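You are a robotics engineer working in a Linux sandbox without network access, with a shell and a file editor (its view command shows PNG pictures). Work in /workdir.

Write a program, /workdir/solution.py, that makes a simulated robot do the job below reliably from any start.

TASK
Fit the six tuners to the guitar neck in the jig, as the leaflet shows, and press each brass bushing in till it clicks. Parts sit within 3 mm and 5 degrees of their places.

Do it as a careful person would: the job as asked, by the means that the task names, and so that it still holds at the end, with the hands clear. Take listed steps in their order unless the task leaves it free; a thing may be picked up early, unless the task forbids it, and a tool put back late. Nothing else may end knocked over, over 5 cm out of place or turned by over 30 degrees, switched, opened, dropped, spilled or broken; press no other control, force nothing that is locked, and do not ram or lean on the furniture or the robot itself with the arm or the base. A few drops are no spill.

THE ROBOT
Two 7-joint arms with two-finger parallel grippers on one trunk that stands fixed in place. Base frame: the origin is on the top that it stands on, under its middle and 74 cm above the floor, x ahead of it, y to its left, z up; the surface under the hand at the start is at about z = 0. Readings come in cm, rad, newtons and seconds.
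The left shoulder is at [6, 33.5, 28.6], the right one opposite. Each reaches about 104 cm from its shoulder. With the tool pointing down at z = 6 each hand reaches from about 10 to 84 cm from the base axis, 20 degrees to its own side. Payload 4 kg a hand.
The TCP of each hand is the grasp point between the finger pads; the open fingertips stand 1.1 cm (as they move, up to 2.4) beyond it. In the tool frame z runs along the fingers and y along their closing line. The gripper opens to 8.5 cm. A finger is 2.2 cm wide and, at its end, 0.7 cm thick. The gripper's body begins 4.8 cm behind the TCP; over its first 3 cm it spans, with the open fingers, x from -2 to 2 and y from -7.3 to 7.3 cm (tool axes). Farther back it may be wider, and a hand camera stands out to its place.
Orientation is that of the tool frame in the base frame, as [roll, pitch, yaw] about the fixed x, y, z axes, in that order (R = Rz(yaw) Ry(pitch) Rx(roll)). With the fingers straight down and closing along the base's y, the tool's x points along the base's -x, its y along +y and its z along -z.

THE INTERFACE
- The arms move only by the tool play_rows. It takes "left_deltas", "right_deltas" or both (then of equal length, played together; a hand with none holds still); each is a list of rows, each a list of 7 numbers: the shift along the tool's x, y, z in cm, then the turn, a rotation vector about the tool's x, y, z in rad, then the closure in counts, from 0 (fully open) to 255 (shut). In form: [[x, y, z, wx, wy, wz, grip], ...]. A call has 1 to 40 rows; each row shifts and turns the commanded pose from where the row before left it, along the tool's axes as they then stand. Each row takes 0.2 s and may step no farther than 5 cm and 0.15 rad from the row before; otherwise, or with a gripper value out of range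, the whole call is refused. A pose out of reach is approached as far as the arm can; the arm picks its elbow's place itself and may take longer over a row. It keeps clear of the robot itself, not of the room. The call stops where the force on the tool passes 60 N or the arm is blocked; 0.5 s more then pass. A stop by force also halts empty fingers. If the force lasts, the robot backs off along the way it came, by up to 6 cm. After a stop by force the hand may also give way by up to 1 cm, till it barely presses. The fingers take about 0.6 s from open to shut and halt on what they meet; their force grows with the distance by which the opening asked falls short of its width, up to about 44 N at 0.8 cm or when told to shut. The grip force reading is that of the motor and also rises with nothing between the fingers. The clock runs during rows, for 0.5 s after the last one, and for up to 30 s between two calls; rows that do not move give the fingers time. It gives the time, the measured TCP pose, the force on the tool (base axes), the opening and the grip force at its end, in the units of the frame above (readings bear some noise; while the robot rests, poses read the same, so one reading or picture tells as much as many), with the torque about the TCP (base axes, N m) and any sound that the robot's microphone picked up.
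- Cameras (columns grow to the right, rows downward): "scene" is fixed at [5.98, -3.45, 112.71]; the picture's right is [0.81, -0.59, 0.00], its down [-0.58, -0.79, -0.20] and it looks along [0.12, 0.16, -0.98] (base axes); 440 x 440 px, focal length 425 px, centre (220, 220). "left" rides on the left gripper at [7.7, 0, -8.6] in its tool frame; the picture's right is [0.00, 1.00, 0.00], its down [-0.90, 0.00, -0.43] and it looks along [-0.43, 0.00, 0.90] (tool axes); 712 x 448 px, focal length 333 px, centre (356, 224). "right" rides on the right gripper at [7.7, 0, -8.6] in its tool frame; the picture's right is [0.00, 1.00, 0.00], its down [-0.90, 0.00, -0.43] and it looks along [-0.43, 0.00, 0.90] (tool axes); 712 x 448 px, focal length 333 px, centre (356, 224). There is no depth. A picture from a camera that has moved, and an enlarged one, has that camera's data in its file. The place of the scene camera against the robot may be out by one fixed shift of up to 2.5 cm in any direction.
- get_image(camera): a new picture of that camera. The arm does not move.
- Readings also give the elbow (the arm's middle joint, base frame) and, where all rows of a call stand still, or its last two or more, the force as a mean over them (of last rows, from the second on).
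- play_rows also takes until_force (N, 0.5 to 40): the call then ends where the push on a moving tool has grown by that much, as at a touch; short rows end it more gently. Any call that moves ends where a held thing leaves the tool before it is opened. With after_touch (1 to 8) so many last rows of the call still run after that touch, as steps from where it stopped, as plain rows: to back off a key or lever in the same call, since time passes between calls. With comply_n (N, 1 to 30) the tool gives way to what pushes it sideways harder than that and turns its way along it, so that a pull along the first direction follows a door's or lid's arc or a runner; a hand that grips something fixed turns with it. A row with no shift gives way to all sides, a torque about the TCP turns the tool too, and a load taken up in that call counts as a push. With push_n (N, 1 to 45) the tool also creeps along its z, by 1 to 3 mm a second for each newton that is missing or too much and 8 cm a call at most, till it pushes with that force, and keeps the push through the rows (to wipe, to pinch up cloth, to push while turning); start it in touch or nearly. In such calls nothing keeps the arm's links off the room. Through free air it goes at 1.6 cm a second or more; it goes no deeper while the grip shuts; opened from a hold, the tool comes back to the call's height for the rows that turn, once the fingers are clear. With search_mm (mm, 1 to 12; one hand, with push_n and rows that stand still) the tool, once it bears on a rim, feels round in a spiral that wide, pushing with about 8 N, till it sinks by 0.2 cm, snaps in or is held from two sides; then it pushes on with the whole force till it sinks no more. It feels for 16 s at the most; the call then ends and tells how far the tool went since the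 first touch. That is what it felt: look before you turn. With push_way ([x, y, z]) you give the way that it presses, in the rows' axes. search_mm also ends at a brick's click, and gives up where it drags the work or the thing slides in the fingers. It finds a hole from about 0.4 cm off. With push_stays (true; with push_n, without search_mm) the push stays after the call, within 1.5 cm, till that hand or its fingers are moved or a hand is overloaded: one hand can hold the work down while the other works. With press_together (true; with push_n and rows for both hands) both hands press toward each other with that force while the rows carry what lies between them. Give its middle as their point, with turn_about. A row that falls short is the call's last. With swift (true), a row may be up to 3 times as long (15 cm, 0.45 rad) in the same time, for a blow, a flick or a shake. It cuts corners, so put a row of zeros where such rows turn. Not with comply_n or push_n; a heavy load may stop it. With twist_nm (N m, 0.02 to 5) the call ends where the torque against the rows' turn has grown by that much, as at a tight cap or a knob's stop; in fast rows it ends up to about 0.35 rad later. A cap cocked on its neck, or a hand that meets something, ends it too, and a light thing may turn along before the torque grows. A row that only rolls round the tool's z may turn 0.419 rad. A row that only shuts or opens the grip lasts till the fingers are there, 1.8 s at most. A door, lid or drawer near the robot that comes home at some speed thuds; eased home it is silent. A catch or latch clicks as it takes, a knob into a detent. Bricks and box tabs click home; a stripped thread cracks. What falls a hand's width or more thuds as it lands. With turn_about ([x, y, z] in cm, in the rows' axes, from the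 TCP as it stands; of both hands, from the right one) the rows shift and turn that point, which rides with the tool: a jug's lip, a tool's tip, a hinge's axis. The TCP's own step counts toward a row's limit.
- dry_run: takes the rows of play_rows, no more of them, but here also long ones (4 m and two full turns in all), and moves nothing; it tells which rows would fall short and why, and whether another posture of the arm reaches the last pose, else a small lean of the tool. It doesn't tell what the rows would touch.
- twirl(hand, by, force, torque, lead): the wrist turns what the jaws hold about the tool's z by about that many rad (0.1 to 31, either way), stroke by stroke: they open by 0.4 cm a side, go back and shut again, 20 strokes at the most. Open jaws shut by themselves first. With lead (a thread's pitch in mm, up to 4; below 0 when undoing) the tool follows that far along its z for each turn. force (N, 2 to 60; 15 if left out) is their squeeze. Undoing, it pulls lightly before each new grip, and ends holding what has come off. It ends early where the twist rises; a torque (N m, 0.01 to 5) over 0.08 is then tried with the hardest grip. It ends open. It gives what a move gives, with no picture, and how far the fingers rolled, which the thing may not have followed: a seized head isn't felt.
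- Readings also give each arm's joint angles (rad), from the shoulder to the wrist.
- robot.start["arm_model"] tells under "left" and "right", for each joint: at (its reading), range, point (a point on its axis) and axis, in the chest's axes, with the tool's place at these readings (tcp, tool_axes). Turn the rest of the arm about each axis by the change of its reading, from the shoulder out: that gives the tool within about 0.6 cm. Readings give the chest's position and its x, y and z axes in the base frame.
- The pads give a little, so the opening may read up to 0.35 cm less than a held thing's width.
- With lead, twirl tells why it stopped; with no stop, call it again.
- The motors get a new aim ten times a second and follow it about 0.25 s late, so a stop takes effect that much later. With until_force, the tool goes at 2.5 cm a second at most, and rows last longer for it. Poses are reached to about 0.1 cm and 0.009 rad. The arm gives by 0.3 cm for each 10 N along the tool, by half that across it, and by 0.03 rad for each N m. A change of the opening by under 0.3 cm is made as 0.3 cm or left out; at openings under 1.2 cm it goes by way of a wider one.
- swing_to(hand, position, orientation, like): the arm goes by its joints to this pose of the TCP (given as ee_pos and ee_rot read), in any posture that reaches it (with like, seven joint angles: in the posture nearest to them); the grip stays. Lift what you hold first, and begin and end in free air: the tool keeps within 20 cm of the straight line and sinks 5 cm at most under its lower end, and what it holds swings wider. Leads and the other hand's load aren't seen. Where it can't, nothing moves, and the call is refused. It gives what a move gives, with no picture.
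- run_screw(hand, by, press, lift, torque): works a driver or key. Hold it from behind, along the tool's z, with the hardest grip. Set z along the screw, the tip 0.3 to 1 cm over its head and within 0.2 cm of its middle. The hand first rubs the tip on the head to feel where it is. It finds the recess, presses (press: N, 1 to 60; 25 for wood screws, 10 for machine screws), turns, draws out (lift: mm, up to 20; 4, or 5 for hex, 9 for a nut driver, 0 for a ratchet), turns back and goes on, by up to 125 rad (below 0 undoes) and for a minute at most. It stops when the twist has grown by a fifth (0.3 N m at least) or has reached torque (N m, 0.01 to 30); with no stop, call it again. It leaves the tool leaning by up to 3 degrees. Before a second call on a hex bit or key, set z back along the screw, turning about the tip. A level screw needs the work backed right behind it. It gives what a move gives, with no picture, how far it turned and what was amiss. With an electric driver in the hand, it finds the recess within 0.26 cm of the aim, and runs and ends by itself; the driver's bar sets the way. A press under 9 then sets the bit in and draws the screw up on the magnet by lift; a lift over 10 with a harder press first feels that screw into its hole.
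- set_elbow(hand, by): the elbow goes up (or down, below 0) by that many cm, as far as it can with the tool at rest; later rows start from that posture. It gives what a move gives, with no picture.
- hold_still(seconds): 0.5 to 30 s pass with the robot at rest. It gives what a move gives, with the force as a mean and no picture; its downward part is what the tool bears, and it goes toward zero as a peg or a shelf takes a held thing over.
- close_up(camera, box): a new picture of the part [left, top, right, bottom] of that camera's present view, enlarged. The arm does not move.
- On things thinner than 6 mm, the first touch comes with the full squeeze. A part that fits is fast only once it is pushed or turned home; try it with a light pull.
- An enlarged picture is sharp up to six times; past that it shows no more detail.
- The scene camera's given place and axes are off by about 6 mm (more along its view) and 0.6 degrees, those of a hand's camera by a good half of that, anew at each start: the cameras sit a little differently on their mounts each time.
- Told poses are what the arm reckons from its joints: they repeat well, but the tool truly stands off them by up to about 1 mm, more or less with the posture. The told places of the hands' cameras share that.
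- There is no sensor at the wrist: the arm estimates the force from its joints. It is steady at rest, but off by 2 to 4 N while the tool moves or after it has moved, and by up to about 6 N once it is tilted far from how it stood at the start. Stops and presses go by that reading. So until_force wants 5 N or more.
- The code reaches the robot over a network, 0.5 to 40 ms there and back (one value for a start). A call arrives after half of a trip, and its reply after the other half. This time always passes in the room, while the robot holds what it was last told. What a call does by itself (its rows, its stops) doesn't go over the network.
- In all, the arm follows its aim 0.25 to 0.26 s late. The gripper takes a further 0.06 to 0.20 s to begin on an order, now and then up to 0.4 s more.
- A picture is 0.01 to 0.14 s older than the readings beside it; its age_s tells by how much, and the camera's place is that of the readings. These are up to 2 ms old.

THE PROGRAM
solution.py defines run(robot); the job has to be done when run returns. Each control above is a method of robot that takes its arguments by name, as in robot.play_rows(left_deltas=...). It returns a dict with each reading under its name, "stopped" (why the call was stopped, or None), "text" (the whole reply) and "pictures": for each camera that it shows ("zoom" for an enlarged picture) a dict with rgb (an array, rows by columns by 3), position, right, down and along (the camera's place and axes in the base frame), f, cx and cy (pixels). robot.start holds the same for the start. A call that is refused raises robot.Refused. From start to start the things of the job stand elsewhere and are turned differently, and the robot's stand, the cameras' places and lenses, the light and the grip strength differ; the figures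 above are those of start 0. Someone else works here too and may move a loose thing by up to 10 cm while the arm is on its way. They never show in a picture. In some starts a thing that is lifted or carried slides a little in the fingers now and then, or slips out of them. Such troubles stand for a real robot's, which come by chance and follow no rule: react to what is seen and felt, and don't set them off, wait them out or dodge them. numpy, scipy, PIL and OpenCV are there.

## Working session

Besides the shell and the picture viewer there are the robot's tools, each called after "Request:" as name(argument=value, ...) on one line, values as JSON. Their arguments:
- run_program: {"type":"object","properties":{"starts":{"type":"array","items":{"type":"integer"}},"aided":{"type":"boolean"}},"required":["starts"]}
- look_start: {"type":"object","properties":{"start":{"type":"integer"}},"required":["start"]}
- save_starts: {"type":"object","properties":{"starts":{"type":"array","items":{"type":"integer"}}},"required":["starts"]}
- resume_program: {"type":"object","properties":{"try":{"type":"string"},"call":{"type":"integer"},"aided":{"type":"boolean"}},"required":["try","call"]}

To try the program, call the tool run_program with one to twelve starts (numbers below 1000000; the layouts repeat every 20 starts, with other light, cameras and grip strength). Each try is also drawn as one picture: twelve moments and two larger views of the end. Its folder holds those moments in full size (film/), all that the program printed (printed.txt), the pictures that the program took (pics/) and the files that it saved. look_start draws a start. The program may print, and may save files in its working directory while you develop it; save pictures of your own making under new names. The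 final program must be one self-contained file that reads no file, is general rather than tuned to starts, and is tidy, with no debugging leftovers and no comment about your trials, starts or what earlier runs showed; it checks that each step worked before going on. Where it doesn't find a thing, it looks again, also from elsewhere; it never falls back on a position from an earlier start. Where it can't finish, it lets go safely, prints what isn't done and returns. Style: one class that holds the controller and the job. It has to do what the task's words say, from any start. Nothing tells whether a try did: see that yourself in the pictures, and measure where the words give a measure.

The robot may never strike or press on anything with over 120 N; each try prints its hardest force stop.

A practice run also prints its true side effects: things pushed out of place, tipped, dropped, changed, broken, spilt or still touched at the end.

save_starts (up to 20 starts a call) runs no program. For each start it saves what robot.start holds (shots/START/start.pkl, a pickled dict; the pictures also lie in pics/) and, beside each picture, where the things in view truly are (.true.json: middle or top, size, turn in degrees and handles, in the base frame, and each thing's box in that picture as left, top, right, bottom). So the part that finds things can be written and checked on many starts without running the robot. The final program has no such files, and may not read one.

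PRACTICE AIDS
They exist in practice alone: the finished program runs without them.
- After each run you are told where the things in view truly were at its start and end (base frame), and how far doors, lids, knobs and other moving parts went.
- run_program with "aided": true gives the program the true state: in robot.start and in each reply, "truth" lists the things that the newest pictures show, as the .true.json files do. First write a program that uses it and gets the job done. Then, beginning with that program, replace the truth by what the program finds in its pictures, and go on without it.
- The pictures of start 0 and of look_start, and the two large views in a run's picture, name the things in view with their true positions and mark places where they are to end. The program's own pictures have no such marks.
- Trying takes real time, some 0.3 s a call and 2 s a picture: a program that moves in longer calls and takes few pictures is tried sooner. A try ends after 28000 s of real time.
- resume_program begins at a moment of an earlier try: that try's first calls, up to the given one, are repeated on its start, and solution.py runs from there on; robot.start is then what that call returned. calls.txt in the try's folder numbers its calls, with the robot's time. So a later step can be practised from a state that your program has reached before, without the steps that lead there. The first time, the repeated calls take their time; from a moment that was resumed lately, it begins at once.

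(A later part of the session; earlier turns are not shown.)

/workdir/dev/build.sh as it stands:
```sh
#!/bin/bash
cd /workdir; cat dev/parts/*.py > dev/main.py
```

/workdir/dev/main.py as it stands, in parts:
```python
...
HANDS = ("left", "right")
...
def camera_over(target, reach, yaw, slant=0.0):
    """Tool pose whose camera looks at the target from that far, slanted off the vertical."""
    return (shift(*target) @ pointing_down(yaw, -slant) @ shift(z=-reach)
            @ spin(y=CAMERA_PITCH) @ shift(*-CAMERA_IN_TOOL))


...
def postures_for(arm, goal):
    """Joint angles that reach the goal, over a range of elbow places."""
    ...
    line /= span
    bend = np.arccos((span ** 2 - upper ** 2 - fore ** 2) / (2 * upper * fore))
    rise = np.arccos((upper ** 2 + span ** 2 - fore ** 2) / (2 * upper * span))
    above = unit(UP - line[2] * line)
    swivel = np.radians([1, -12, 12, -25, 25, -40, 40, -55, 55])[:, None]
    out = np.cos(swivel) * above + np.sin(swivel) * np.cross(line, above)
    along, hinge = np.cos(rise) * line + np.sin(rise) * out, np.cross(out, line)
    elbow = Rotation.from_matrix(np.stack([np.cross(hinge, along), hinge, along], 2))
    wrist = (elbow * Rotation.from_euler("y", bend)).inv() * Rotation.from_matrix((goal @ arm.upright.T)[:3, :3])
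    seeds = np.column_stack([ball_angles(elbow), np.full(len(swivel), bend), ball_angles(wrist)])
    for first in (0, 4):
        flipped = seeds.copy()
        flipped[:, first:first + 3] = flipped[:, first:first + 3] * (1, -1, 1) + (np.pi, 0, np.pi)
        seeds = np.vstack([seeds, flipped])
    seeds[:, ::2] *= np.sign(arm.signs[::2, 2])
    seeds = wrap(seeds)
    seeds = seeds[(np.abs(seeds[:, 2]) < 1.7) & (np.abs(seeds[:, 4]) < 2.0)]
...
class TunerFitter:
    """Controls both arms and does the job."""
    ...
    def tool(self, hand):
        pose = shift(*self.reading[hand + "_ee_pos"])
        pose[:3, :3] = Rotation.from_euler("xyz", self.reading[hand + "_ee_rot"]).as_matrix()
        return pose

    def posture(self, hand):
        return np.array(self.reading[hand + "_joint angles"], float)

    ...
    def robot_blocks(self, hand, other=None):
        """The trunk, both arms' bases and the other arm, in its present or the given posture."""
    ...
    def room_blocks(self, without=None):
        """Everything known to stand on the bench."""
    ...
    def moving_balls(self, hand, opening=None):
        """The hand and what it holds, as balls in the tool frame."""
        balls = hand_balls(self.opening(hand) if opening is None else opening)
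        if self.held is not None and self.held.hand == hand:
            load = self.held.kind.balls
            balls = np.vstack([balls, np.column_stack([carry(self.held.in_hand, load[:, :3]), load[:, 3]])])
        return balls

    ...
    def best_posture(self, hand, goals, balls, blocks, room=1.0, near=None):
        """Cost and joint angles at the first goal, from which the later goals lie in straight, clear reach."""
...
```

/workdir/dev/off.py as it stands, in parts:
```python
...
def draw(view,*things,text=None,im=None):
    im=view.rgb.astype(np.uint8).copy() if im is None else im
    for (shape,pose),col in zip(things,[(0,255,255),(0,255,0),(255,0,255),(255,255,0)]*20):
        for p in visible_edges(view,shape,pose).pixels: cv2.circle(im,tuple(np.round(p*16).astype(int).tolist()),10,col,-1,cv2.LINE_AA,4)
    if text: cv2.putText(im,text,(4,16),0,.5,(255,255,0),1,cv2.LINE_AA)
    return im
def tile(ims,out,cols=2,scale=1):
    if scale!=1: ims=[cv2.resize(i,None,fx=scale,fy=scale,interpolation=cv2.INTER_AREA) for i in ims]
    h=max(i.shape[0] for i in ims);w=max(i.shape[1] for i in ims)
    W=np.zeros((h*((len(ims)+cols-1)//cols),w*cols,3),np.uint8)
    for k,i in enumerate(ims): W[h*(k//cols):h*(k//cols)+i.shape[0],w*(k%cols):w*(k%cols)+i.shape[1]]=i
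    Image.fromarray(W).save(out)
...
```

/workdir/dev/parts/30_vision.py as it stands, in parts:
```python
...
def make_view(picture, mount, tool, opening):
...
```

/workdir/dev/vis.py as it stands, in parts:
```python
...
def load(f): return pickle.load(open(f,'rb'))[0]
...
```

```bash
cd /workdir; cat dev/parts/35_class.py dev/parts/40_motion.py dev/parts/50_look.py; cat dev/off.py
```

```text
class TunerFitter:
    """Controls both arms and does the job."""

    def __init__(self, robot):
        self.robot, self.reading = robot, robot.start
        self.arms = {hand: read_arm(robot.start, hand) for hand in HANDS}
        self.closure = dict.fromkeys(HANDS, 0)
        self.mount = {hand: np.zeros(6) for hand in HANDS}
        self.lens = {}
        for hand in HANDS:
            view = make_view(robot.start["pictures"][hand], self.mount[hand], self.tool(hand), FULL_OPENING)
            self.lens[hand] = Record(place=inverse(self.tool(hand)) @ view.told, f=view.f, centre=view.centre, size=view.size)
        self.jig = self.strip = self.held = None
        self.furniture = [block(np.eye(4), (-200, -200, 0), (200, 200, 21))]
        self.parts = []
        self.clicks = 0

    # ------------------------------------------------------------ readings

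    def tool(self, hand):
        pose = shift(*self.reading[hand + "_ee_pos"])
        pose[:3, :3] = Rotation.from_euler("xyz", self.reading[hand + "_ee_rot"]).as_matrix()
        return pose

    def posture(self, hand):
        return np.array(self.reading[hand + "_joint angles"], float)

    def opening(self, hand):
        return self.reading[hand + "_opening"]

    def command(self, control, **arguments):
        """Run one of the robot's controls and return why it stopped early, if it did."""
        try:
            self.reading = getattr(self.robot, control)(**arguments)
        except self.robot.Refused as reason:
            raise Setback(f"{control} was refused: {reason}") from None
        self.clicks += "click" in self.reading["text"]
        return self.reading["stopped"]

    # ----------------------------------------------------------- obstacles

    def robot_blocks(self, hand, other=None):
        """The trunk, both arms' bases and the other arm, in its present or the given posture."""
        blocks = [block(np.eye(4), (0, 0, 0), (0, 0, 3.5), 5.0),
                  block(np.eye(4), (-11, -2.7, 7), (7, 2.7, 11), 0.7),
                  capsule((-0.5, 0, 10), (-19, 0, 100), 2.7),
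                  block(np.eye(4), (-30, -12, 88), (0, 12, 115))]
        for arm in self.arms.values():
            blocks.append(capsule(arm.joints[0] * (1, 1, 0), arm.joints[1], 6.0))
        other = self.posture(OTHER[hand]) if other is None else other
        (tool,), (joints,), _ = forward(self.arms[OTHER[hand]], other[None])
        reach = self.opening(OTHER[hand]) / 2 + 1.5
        return blocks + [capsule(joints[1], joints[3], 7.0), capsule(joints[3], joints[5], 6.5),
                         capsule(joints[5], carry(tool, (0, 0, -12)), 6.0),
                         block(tool, (-5, -7, -16), (9.5, 7, -3), 1.0),
                         block(tool, (-1.1, -reach, -3), (1.1, reach, 2.4), 1.0)]

    def room_blocks(self, without=None):
        """Everything known to stand on the bench."""
        blocks = [block(np.eye(4), (-200, -200, -50), (200, 200, 0))] + self.furniture
        if self.jig is not None:
            blocks += placed_blocks(self.jig, JIG_BLOCKS)
        if self.strip is not None:
            blocks += placed_blocks(self.strip, STRIP_BLOCKS)
        for part in self.parts:
            if part is not without and part.pose is not None and part is not self.held:
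                blocks += placed_blocks(part.pose, part.kind.blocks)
        return blocks

    def moving_balls(self, hand, opening=None):
        """The hand and what it holds, as balls in the tool frame."""
        balls = hand_balls(self.opening(hand) if opening is None else opening)
        if self.held is not None and self.held.hand == hand:
            load = self.held.kind.balls
            balls = np.vstack([balls, np.column_stack([carry(self.held.in_hand, load[:, :3]), load[:, 3]])])
        return balls

    def clearance(self, hand, postures, balls, blocks):
        """For each posture, the least distance of hand and arm from the blocks."""
        tools, joints, _ = forward(self.arms[hand], postures)
        points = np.einsum("nij,kj->nki", tools[:, :3, :3], balls[:, :3]) + tools[:, None, :3, 3]
        links = [joints[:, 3] + share * (joints[:, 5] - joints[:, 3]) for share in np.linspace(0, 1, 6)]
        links += [joints[:, 3] + share * (joints[:, 1] - joints[:, 3]) for share in (0.16, 0.32, 0.48, 0.64)]
        radii = np.r_[balls[:, 3], np.linspace(7.5, 6, 6), np.full(4, 7.0)]
        return gaps(np.concatenate([points, np.stack(links, 1)], 1), radii, blocks).min(1)

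    def best_posture(self, hand, goals, balls, blocks, room=1.0, near=None):
        """Cost and joint angles at the first goal, from which the later goals lie in straight, clear reach."""
        arm = self.arms[hand]
        postures = along = postures_for(arm, goals[0])
        if not len(postures):
            return None
        cost = strain(postures) + 0.12 * np.abs(postures - (self.posture(hand) if near is None else near)).max(1)
        good = self.clearance(hand, postures, balls, blocks) > room
        for goal in goals[1:]:
            along, reached = follow(arm, along, goal)
            good &= reached & (self.clearance(hand, along, balls[:4], blocks) > 0)
            cost += strain(along)
        if not good.any():
            return None
        best = np.argmin(np.where(good, cost, np.inf))
        return cost[best], postures[best]

    # -------------------------------------------------------------- motion

    def route(self, hand, goal):
        """Postures that lead to the goal without touching anything."""
        arm, start = self.arms[hand], self.posture(hand)
        balls, blocks = self.moving_balls(hand), self.room_blocks() + self.robot_blocks(hand)
        ends = self.clearance(hand, np.array([start, goal]), balls, blocks)

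        def clear(first, second):
            count = int(np.abs(second - first) @ (40, 40, 30, 30, 18, 18, 3 + np.abs(balls[:, 0]).max() / 3)) + 3
            postures = np.linspace(first, second, count)
            points = forward(arm, postures)[0][:, :3, 3]
            needed = np.minimum(1.2, np.min([end - 0.15 + 0.1 * np.linalg.norm(points - tool[:3, 3], axis=1)
                                             for end, tool in zip(ends, tools)], axis=0))
            return (self.clearance(hand, postures, balls, blocks) > needed).all()

        def raised(posture, tool, by):
            postures, good = follow(arm, posture[None], shift(*by) @ tool, 8)
            return postures[0] if good[0] else posture

        tools = forward(arm, np.array([start, goal]))[0]
        if clear(start, goal):
            return [goal]
        random = np.random.default_rng(0)
        lifts = [(0, 0, z) for z in (3, 7, 12, 20, 28)]
        lifts += [random.uniform((-15, -15, 0), (15, 15, 30)) for _ in range(12)]
        outward = [start] + [q for q in (raised(start, tools[0], by) for by in lifts) if clear(start, q)]
        inward = [goal] + [q for q in (raised(goal, tools[1], by) for by in lifts) if clear(q, goal)]
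        pairs = sorted(np.ndindex(len(outward), len(inward)), key=lambda pair: sum(pair) + max(pair))
        for i, j in pairs[1:40]:
            if clear(outward[i], inward[j]):
                return outward[i:i + bool(i)] + inward[j:j + bool(j)] + [goal]
        for _ in range(250):
            i, j = random.integers(len(outward)), random.integers(len(inward))
            via = outward[i] + random.random(7) * (inward[j] - outward[i]) + random.normal(0, 0.3, 7)
            via = np.clip(via, arm.limits[:, 0] + 0.1, arm.limits[:, 1] - 0.1)
            upright = forward(arm, via[None])[0][0, 2, 2] < -0.5
            if upright and clear(outward[i], via) and clear(via, inward[j]):
                return outward[i:i + bool(i)] + [via] + inward[j:j + bool(j)] + [goal]
        raise Setback(f"no clear way for the {hand} arm")

    def swing(self, hand, goal):
        """Go by the joints, in pieces short enough to stay on the checked way."""
        ends = np.array([self.posture(hand), goal])
        if np.abs(ends[1] - ends[0]).max() < 0.004:
            return
        tools = forward(self.arms[hand], np.linspace(*ends, 9))[0]
        points = tools[:, :3, 3]
        stray = np.linalg.norm(points - np.linspace(points[0], points[-1], 9), axis=1).max()
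        if stray > 10 or points[:, 2].min() < points[[0, -1], 2].min() - 3:
            self.swing(hand, ends.mean(0))
            self.swing(hand, goal)
            return
        stopped = self.command("swing_to", hand=hand, position=points[-1].tolist(), like=goal.tolist(),
                               orientation=Rotation.from_matrix(tools[-1, :3, :3]).as_euler("xyz").tolist())
        if stopped:
            raise Setback(stopped)

    def travel(self, hand, goal):
        for posture in self.route(hand, goal):
            self.swing(hand, posture)

    def reach(self, hand, goals):
        """Bring the hand to the handiest of the poses that it can get to."""
        balls, blocks = self.moving_balls(hand), self.room_blocks() + self.robot_blocks(hand)
        options = [self.best_posture(hand, [goal], balls, blocks, 1.5) for goal in goals]
        for _, posture in sorted(filter(None, options), key=lambda option: option[0])[:3]:
            try:
                return self.travel(hand, posture)
            except Setback as reason:
                print(f"{hand} hand: {reason}")
        raise Setback(f"the {hand} hand cannot get there")

    def glide(self, hand, goal, pace=2.0, **options):
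        """Move straight to the goal, by so many cm a row; return why it stopped early, if it did."""
        pose = self.tool(hand)
        way, turn = goal[:3, 3] - pose[:3, 3], turn_between(pose, goal)
        count = int(min(40, 1 + max(np.linalg.norm(way) / pace, np.linalg.norm(turn) / min(0.12, 0.06 * pace))))
        rows = []
        for _ in range(count):
            rows.append([*(way @ pose[:3, :3] / count).tolist(), *(turn / count).tolist(), self.closure[hand]])
            pose = pose @ spin(*turn / count)
        return self.command("play_rows", **{hand + "_deltas": rows}, **options)

    def rest(self, hand, rows, **options):
        return self.command("play_rows", **{hand + "_deltas": [[0] * 6 + [self.closure[hand]]] * rows}, **options)

    def set_opening(self, hand, opening):
        self.closure[hand] = int(np.clip(round((FULL_OPENING - opening) * 30), 0, 255))
        return self.rest(hand, 2)

    def parking(self, hand):
        """Posture that keeps an idle arm out to its own side."""
        side = 1 if hand == "left" else -1
        bearing = (0 if self.jig is None else self.bench_heading()) + side * 1.45
        posture = np.array([wrap(bearing) * np.sign(self.arms[hand].signs[0, 2]), -0.15, 0, 2.05, 0, 1.24, 0])
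        posture[6] = np.clip(self.posture(hand)[6], -2.0, 2.0)
        return posture

    def park(self, hand):
        if np.abs(self.posture(hand) - self.parking(hand)).max() > 0.3:
            self.travel(hand, self.parking(hand))

    def bench_heading(self):
        """The direction across the jig that leads away from the robot."""
        across = self.jig[:2, 1] * np.sign(self.jig[:2, 1] @ self.jig[:2, 3])
        return np.arctan2(across[1], across[0])

    # ------------------------------------------------------------- looking

    def camera(self, hand):
        """The hand's camera as it stands, without a picture."""
        lens = self.lens[hand]
        return aim(Record(**vars(lens), told=self.tool(hand) @ lens.place, covers=[]), self.mount[hand])

    def look(self, hand, points=None, margin=1.0):
        """Take a picture; given points, enlarge it to them and the margin (cm) around them."""
        if points is None:
            picture = self.robot.get_image(camera=hand)["pictures"][hand]
        else:
            camera = self.camera(hand)
            pixels = project(camera, points)
            border = margin * camera.f / np.linalg.norm(np.mean(points, axis=0) - camera.eye)
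            size = camera.size * np.clip(((np.ptp(pixels, axis=0) + 2 * border) / camera.size).max(), 1 / 6, 0.95)
            corner = np.clip((pixels.min(0) + pixels.max(0) - size) / 2, 0.01, camera.size - size - 0.01)
            picture = self.robot.close_up(camera=hand, box=[*corner.tolist(), *(corner + size).tolist()])["pictures"]["zoom"]
        return make_view(picture, self.mount[hand], self.tool(hand), self.opening(hand))

    def look_from(self, hand, target, reach, slant=0.0, yaws=(0, np.pi)):
        """Bring the camera over the target; the yaws count from the bench's direction."""
        base = 0 if self.jig is None else self.bench_heading()
        self.reach(hand, [camera_over(target, reach, base + yaw, slant) for yaw in yaws])
        return self.look(hand)

    def find_jig(self):
        for hand, target in (("left", (24, 22, 0)), ("right", (24, -20, 0)), ("left", (34, 10, 0)), ("right", (34, -8, 0)),
                             ("left", (30, 40, 0)), ("right", (30, -40, 0))):
            try:
                view = self.look_from(hand, target, 52, yaws=(-0.5, 0, 0.5))
            except Setback as reason:
                print(reason)
                continue
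            for guess in nest_guesses(view):
                close = self.look(hand, carry(guess, NEST_CORNERS), 3)
                pose, support = max((fit([close], NEST_SHAPE, guess @ spin(z=turn), (1, 0.5, 0.01, 0.1), 0.6)
                                     for turn in (0, np.pi)), key=lambda item: item[1])
                print("jig", hand, pose[:3, 3].round(2), np.degrees(heading(pose)), support)
                if support > 0.4:
                    self.jig = shift(*pose[:2, 3]) @ spin(z=heading(pose))
                    return
        raise Setback("the jig was not found")

    def bench(self):
        """Frame at the jig's middle with x pointing away from the robot."""
        return shift(*carry(self.jig, (-25, 0, 0))) @ spin(z=self.bench_heading())

    def calibrate(self, hand):
        """Find how the camera truly sits on the hand, by turning and shifting the hand over the nest."""
        self.park(OTHER[hand])
        above = carry(self.jig, (0, 0, 15))
        outward = np.arctan2(*(self.arms[hand].joints[1] - above)[1::-1])
        self.reach(hand, [shift(*above) @ pointing_down(outward + turn) for turn in (0, -0.3, 0.3)])
        middle = self.tool(hand)
        seen = []
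        for move in (spin(z=-1.3), spin(z=1.3), shift(4, 0, -8), shift(2, 5, -2), shift(2, -5, -2)):
            self.glide(hand, middle @ move, 4.0)
            self.rest(hand, 2)
            view = self.look(hand, carry(self.jig, NEST_CORNERS), 1.5)
            pose, support = fit([view], NEST_SHAPE, self.jig, (1, 1, 0.03, 0.1), 0.8)
            print("cal", hand, pose[:3, 3].round(2), np.degrees(heading(pose)), np.degrees(tilt(pose)), support)
            if support > 0.4:
                seen.append((view.told, carry(inverse(view.pose) @ pose, NEST_CORNERS)))
        if len(seen) < 3:
            raise Setback(f"the {hand} camera does not see the nest well")

        def misfit(values):
            corners = carry(shift(*values[6:8]) @ spin(z=values[8]), NEST_CORNERS)
            mount = shift(*values[:3]) @ spin(*values[3:6])
            errors = [(carry(told @ mount, points) - corners) / (0.03, 0.03, 0.06) for told, points in seen]
            return np.r_[np.ravel(errors), values[:3] / 0.3, values[3:6] / 0.006]

        result = least_squares(misfit, np.r_[np.zeros(6), self.jig[:2, 3], heading(self.jig)], loss="soft_l1")
        values = result.x
        print("mount", hand, values.round(4), np.abs(result.fun).mean())
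        self.mount[hand], self.jig = values[:6], shift(*values[6:8]) @ spin(z=values[8])

"""offline helpers"""
import sys,json,pickle,glob,os
sys.path.insert(0,'/workdir/dev')
import numpy as np, cv2
from PIL import Image
np.set_printoptions(precision=3,suppress=True,linewidth=170)
ns={}
for f in sorted(glob.glob('/workdir/dev/parts/[123]*.py')):
    if 'class' not in os.path.basename(f): exec(compile(open(f).read(),f,'exec'),globals())
def tool_of(pic):
    T=shift(*pic['position']); T[:3,:3]=Rotation.from_matrix(np.column_stack([pic[k] for k in ('right','down','along')])).as_matrix()
    M=shift(*CAMERA_IN_TOOL)@spin(y=-CAMERA_PITCH)@spin(z=np.pi/2)
    return T@inverse(M)
def vpk(f,mount=np.zeros(6),opening=8.52):
    pic=pickle.load(open(f,'rb'))[0]; return make_view(pic,mount,tool_of(pic),opening)
def rawpic(f):
    f=f.rsplit('.',1)[0]; pic={k:(np.array(v) if isinstance(v,list) else v) for k,v in json.load(open(f+'.json')).items()}; pic['rgb']=np.array(Image.open(f+'.png').convert('RGB')); return pic
def vpng(f,mount=np.zeros(6),opening=8.52):
    pic=rawpic(f); return make_view(pic,mount,tool_of(pic),opening)
def draw(view,*things,text=None,im=None):
    im=view.rgb.astype(np.uint8).copy() if im is None else im
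    for (shape,pose),col in zip(things,[(0,255,255),(0,255,0),(255,0,255),(255,255,0)]*20):
        for p in visible_edges(view,shape,pose).pixels: cv2.circle(im,tuple(np.round(p*16).astype(int).tolist()),10,col,-1,cv2.LINE_AA,4)
    if text: cv2.putText(im,text,(4,16),0,.5,(255,255,0),1,cv2.LINE_AA)
    return im
def tile(ims,out,cols=2,scale=1):
    if scale!=1: ims=[cv2.resize(i,None,fx=scale,fy=scale,interpolation=cv2.INTER_AREA) for i in ims]
    h=max(i.shape[0] for i in ims);w=max(i.shape[1] for i in ims)
    W=np.zeros((h*((len(ims)+cols-1)//cols),w*cols,3),np.uint8)
    for k,i in enumerate(ims): W[h*(k//cols):h*(k//cols)+i.shape[0],w*(k%cols):w*(k%cols)+i.shape[1]]=i
    Image.fromarray(W).save(out)
def ps(T): return '%s yaw %.2f tilt %.2f'%(T[:3,3].round(3),np.degrees(heading(T)),np.degrees(tilt(T)))
```

```bash
cd /workdir; sed -i 's/Rotation.from_matrix((goal @ arm.upright.T)\[:3, :3\])/Rotation.from_matrix(goal[:3, :3] @ arm.upright[:3, :3].T)/' dev/parts/10_head.py; dev/build.sh; cat > dev/t2.py <<'E'
import sys,pickle,time
sys.path.insert(0,'/workdir/dev')
from main import *
np.set_printoptions(precision=3,suppress=True,linewidth=170)
s=pickle.load(open('/workdir/shots/0/start.pkl','rb'))
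class R: start=s
j=TunerFitter(R)
for hand in HANDS:
    t=time.time();q=postures_for(j.arms[hand],j.tool(hand)); print(time.time()-t,j.posture(hand));print(q)
    g=camera_over((24,22,0),52,0)
    print(j.best_posture(hand,[g],j.moving_balls(hand),j.room_blocks()+j.robot_blocks(hand),1.5))
E
python dev/t2.py; nproc
```

```text
0.0024127960205078125 [ 0.038  0.607  0.773  1.328 -0.419  1.372 -2.417]
[[-0.376  0.533  0.032  1.31  -0.018  1.3   -2.735]
 [-0.599  0.563 -0.356  1.299  0.192  1.313 -2.898]
 [-0.184  0.543  0.36   1.319 -0.191  1.314 -2.598]
 [ 0.008  0.593  0.713  1.328 -0.384  1.359 -2.444]
 [ 0.16   0.691  1.054  1.334 -0.593  1.446 -2.283]
 [-0.97   0.868 -1.301  1.282  0.825  1.559  2.932]
 [ 0.242  0.814  1.337  1.338 -0.787  1.566 -2.143]]
(np.float64(1.9315187348365748), array([-0.425,  0.203, -0.906,  1.481, -0.053,  1.927,  2.63 ]))
0.0018320083618164062 [ 0.56   0.253 -0.202  1.47   0.051  1.424  2.379]
[[ 0.676  0.246 -0.049  1.473  0.012  1.423  2.416]
 [ 1.155  0.261  0.59   1.491 -0.145  1.434  2.58 ]
 [ 0.289  0.296 -0.582  1.459  0.163  1.435  2.268]
 [ 1.45   0.339  1.045  1.5   -0.292  1.471  2.74 ]
 [ 0.031  0.403 -1.02   1.451  0.342  1.477  2.094]
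 [ 1.597  0.475  1.394  1.504 -0.467  1.55   2.927]
 [-0.08   0.545 -1.338  1.448  0.529  1.557  1.912]
 [-0.099  0.691 -1.568  1.447  0.694  1.665  1.75 ]
 [ 2.953 -0.676  1.524  1.503  0.678  1.653  1.765]]
None
2
```

Request:
run_program(starts=[0,5])

```text
start 0: the program ran to its end; ended at 105 s after 49 calls; force stops 0; side effects: none; picture: runs/010_start0/film.png
truly, at the start (base frame, cm): fretted guitar neck middle [44.2, -10.2, 1.4], turned -92.0 degrees; tuner middle [47.7, 37.3, 1.9], turned -159.0 degrees; tuner middle [26.2, 37.3, 1.9], turned 131.0 degrees; tuner middle [38.1, 39.3, 1.9], turned 45.0 degrees; tuner middle [58.3, 26.9, 1.9], turned -90.0 degrees; tuner middle [38.9, 31.6, 1.9], turned 60.0 degrees; tuner middle [42.8, 51.0, 1.9], turned 9.0 degrees; brass bushing middle [53.4, 22.9, 0.6], turned 84.0 degrees; brass bushing middle [26.1, -20.3, 0.6], turned 69.0 degrees; brass bushing middle [26.0, -12.1, 0.7], turned 88.0 degrees; fret wire carton middle [65.2, 60.0, 4.2], turned -88.0 degrees; nut blanks carton middle [65.2, 42.0, 4.2], turned -93.0 degrees; leaflet middle [66.2, -0.3, 13.3], turned -91.0 degrees
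truly, at the end (base frame, cm): fretted guitar neck middle [44.2, -10.2, 1.4], turned -92.0 degrees; tuner middle [47.7, 37.3, 1.9], turned -159.0 degrees; tuner middle [26.2, 37.3, 1.9], turned 131.0 degrees; tuner middle [38.1, 39.3, 1.9], turned 45.0 degrees; tuner middle [58.3, 26.9, 1.9], turned -90.0 degrees; tuner middle [38.9, 31.6, 1.9], turned 60.0 degrees; tuner middle [42.8, 51.0, 1.9], turned 9.0 degrees; brass bushing middle [53.4, 22.9, 0.6], turned 84.0 degrees; brass bushing middle [22.3, -19.9, 0.6], turned 104.0 degrees; brass bushing middle [26.1, -20.3, 0.6], turned 69.0 degrees; brass bushing middle [26.0, -12.1, 0.7], turned 88.0 degrees; leaflet middle [66.2, -0.3, 13.3], turned -91.0 degrees
jig left [32.06 21.3  -0.18] 90.23715773153928 0.7716698385384279
cal left [32.1  20.94 -0.1 ] 90.29211687083347 0.3482457975407172 0.7184345567774474
cal left [32.07 21.19 -0.16] 90.37884433847448 0.42590836653778824 0.7445285627674518
cal left [31.95 20.98 -0.09] 90.41029467678443 0.5482815259551308 0.724947546676792
cal left [32.01 21.05 -0.08] 90.43229286911483 0.4781342726841648 0.7127329861826491
cal left [31.98 20.99 -0.07] 90.382422768487 0.438733243973662 0.7170627328276516
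mount left [ 2.67000e-02 -3.07000e-02 -1.26600e-01  0.00000e+00 -5.50000e-03
  9.00000e-04  3.21374e+01  2.10536e+01  1.57410e+00] 0.5066465994966302
view left 0 [ 1.213 -0.75  -0.105  2.009  0.365  1.742 -1.211]
view left 1 [ 0.169 -0.047 -0.077  1.688  0.026  1.45   2.587]
cal right [32.42 20.79  0.11] 89.99591322375016 0.31421345553381913 0.7722937380132894
cal right [31.82 21.05  0.11] 89.9256373076366 0.6406669218249399 0.7342026560759617
cal right [31.89 20.62  0.17] 90.13553766885948 0.5043309770763684 0.7776479054449797
cal right [31.99 20.7   0.14] 89.89474795743395 0.4716152308578001 0.7649130021468736
cal right [32.03 20.63  0.05] 89.96444387439142 0.3965176712969433 0.8029096742133776
mount right [-1.05700e-01 -1.43900e-01 -2.83000e-02  8.00000e-03  8.70000e-03
 -2.00000e-03  3.21658e+01  2.09861e+01  1.57570e+00] 0.5055618374340619
view right 0 [ 0.503  0.105 -0.068  1.515 -0.335  1.808  2.238]
view right 1 [ 0.768  0.237 -0.037  1.37   0.054  1.513  2.037]
real 58.04835081100464 sim 105.3

start 5: the program ran to its end; ended at 88 s after 49 calls; force stops 0; side effects: none; picture: runs/010_start5/film.png
truly, at the start (base frame, cm): fretted guitar neck middle [56.5, -16.2, 1.4], turned -44.0 degrees; tuner middle [27.2, 21.7, 1.9], turned -33.0 degrees; tuner middle [13.7, 8.7, 1.9], turned 158.0 degrees; tuner middle [45.8, 21.1, 1.9], turned -109.0 degrees; tuner middle [11.3, -16.1, 1.9], turned 8.0 degrees; tuner middle [28.7, 12.8, 1.9], turned 173.0 degrees; tuner middle [21.8, 15.6, 1.9], turned -10.0 degrees; brass bushing middle [14.3, -22.4, 0.6], turned 38.0 degrees; brass bushing middle [29.7, -33.0, 0.6], turned 44.0 degrees; brass bushing middle [25.9, -14.9, 0.6], turned 19.0 degrees; brass bushing middle [19.6, -28.4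, 0.6], turned 115.0 degrees; brass bushing middle [44.3, -35.3, 1.4], turned -140.0 degrees; brass bushing middle [23.2, -18.2, 0.6], turned 135.0 degrees; leaflet middle [65.9, 0.3, 13.3], turned -48.0 degrees; nut blanks carton middle [37.6, 33.4, 4.2], turned -48.0 degrees
truly, at the end (base frame, cm): fretted guitar neck middle [56.5, -16.2, 1.4], turned -44.0 degrees; tuner middle [27.2, 21.7, 1.9], turned -33.0 degrees; tuner middle [13.7, 8.7, 1.9], turned 158.0 degrees; tuner middle [45.8, 21.1, 1.9], turned -109.0 degrees; tuner middle [11.3, -16.1, 1.9], turned 8.0 degrees; tuner middle [28.7, 12.8, 1.9], turned 173.0 degrees; tuner middle [21.8, 15.6, 1.9], turned -10.0 degrees; brass bushing middle [14.3, -22.4, 0.6], turned 38.0 degrees; brass bushing middle [29.7, -33.0, 0.6], turned 44.0 degrees; brass bushing middle [25.9, -14.9, 0.6], turned 19.0 degrees; brass bushing middle [19.6, -28.4, 0.6], turned 115.0 degrees; brass bushing middle [44.3, -35.3, 1.4], turned -140.0 degrees; brass bushing middle [23.2, -18.2, 0.6], turned 135.0 degrees; leaflet middle [65.9, 0.3, 13.3], turned -48.0 degrees; fret wire carton middle [24.9, 46.1, 4.2], turned -43.0 degrees; strap pins carton middle [97.7, -26.7, 21.0], turned -53.0 degrees
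jig left [28.12 -4.87 -0.21] 134.60076439581675 0.7976887002311391
cal left [28.11 -3.8  -0.26] 134.82626915290533 1.009076141502342 0.20985604349466933
cal left [28.6  -4.74 -0.38] 134.80192473337212 0.5689448255493197 0.7803442000021706
cal left [28.83 -5.39 -0.43] 134.802212543637 0.7260645875110242 0.7991122046717312
cal left [28.9  -5.33 -0.44] 134.78111976190863 0.5927765037726701 0.8003305446962294
cal left [28.85 -5.3  -0.37] 134.7786977329397 0.6379560167555669 0.8078433232074295
mount left [-1.72900e-01  2.84000e-01 -2.07000e-01 -9.60000e-03 -5.20000e-03
 -6.50000e-03  2.90995e+01 -4.83740e+00  2.35610e+00] 0.3076376392457959
view left 0 [ 0.798 -0.056 -0.197  1.682 -0.412  1.307  1.124]
view left 1 [1.007 0.188 0.028 1.431 0.038 1.546 1.075]
cal right [29.05 -4.96  0.26] 135.09338192693207 0.13971692055712545 0.8475331784250427
cal right [29.16 -4.69  0.29] 135.1686401489121 0.4087848120925573 0.8084796835431225
cal right [28.99 -4.82  0.28] 135.07431283896008 0.453847378283911 0.8026323433667522
cal right [28.98 -4.83  0.28] 135.1224878214905 0.48794036701109644 0.8080504415191484
cal right [29.02 -4.8   0.27] 135.0947412574049 0.403121323760742 0.8229431578575855
mount right [ 1.8300e-01 -3.5700e-02  2.4980e-01  3.8000e-03 -1.6000e-03  2.9000e-03
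  2.9145e+01 -4.8315e+00  2.3549e+00] 0.29688668276903724
view right 0 [-0.374 -0.093  0.119  1.714 -0.417  1.401  1.325]
view right 1 [ 0.07   0.461 -0.035  1.045 -0.035  1.602 -2.161]
real 52.18775653839111 sim 88.0
```

```bash
cd /workdir; cat runs/010_start0/calls.txt | cut -c1-120 | head -60; ls runs/010_start0/pics | head -40
```

```text
1 15.0 s swing_to
2 15.0 s get_image
3 15.1 s close_up
4 18.4 s swing_to
5 21.5 s swing_to
6 28.5 s swing_to
7 31.3 s play_rows
8 32.2 s play_rows
9 32.2 s close_up
10 37.2 s play_rows
11 38.1 s play_rows
12 38.2 s close_up
13 41.0 s play_rows
14 41.9 s play_rows
15 41.9 s close_up
16 43.1 s play_rows
17 44.0 s play_rows
18 44.1 s close_up
19 45.4 s play_rows
20 46.3 s play_rows
21 46.3 s close_up
22 51.9 s swing_to
23 52.0 s get_image
24 63.6 s swing_to
25 63.7 s get_image
26 68.4 s swing_to
27 72.5 s swing_to
28 74.9 s swing_to
29 77.4 s swing_to
30 79.0 s swing_to
31 81.8 s play_rows
32 82.7 s play_rows
33 82.8 s close_up
34 87.7 s play_rows
35 88.7 s play_rows
36 88.7 s close_up
37 91.5 s play_rows
38 92.4 s play_rows
39 92.4 s close_up
40 93.6 s play_rows
41 94.5 s play_rows
42 94.6 s close_up
43 95.8 s play_rows
44 96.7 s play_rows
45 96.7 s close_up
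46 103.3 s swing_to
47 103.4 s get_image
48 105.3 s swing_to
49 105.3 s get_image
000_left.json
000_left.png
000_right.json
000_right.png
000_scene.json
000_scene.png
003_left.json
003_left.png
004_zoom.json
004_zoom.png
012_zoom.json
012_zoom.png
016_zoom.json
016_zoom.png
019_zoom.json
019_zoom.png
023_zoom.json
023_zoom.png
026_zoom.json
026_zoom.png
029_left.json
029_left.png
032_left.json
032_left.png
042_zoom.json
042_zoom.png
046_zoom.json
046_zoom.png
049_zoom.json
049_zoom.png
053_zoom.json
053_zoom.png
056_zoom.json
056_zoom.png
059_right.json
059_right.png
061_right.json
061_right.png
```

View /workdir/runs/010_start5/film.png

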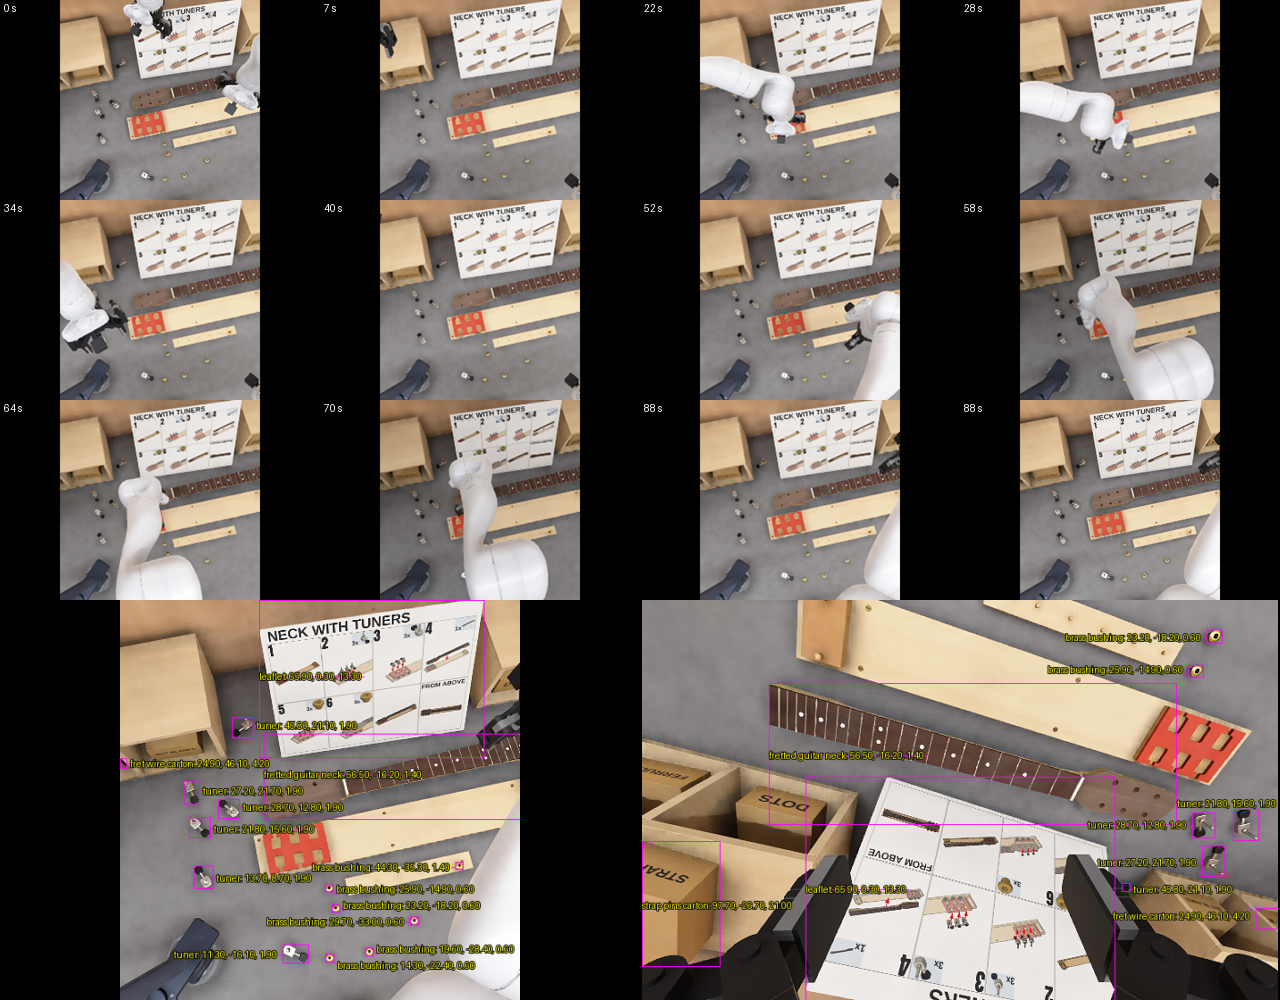

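```bash
cd /workdir; cat > dev/t3.py <<'E'
from off import *
def sv(f):
    p,mount,tool,jig,ql,qr=pickle.load(open(f,'rb'))
    T=p['told']; pic=dict(rgb=p['rgb'],position=T[:3,3],right=T[:3,0],down=T[:3,1],along=T[:3,2],f=p['f'],cx=p['centre'][0]+.5,cy=p['centre'][1]+.5)
    return make_view(pic,mount,tool,8.52),jig
if __name__=='__main__':
    ims=[]
    for d in sys.argv[1:]:
        for n in ('left0','left1','right0','right1'):
            f=f'{d}/sv_{n}.pk'
            if os.path.exists(f): ims.append(draw(sv(f)[0],text=f))
    tile(ims,'/workdir/pics/a.png',2)
E
cd dev; python t3.py ../runs/010_start0 ../runs/010_start5
```

```text
(no output)
```

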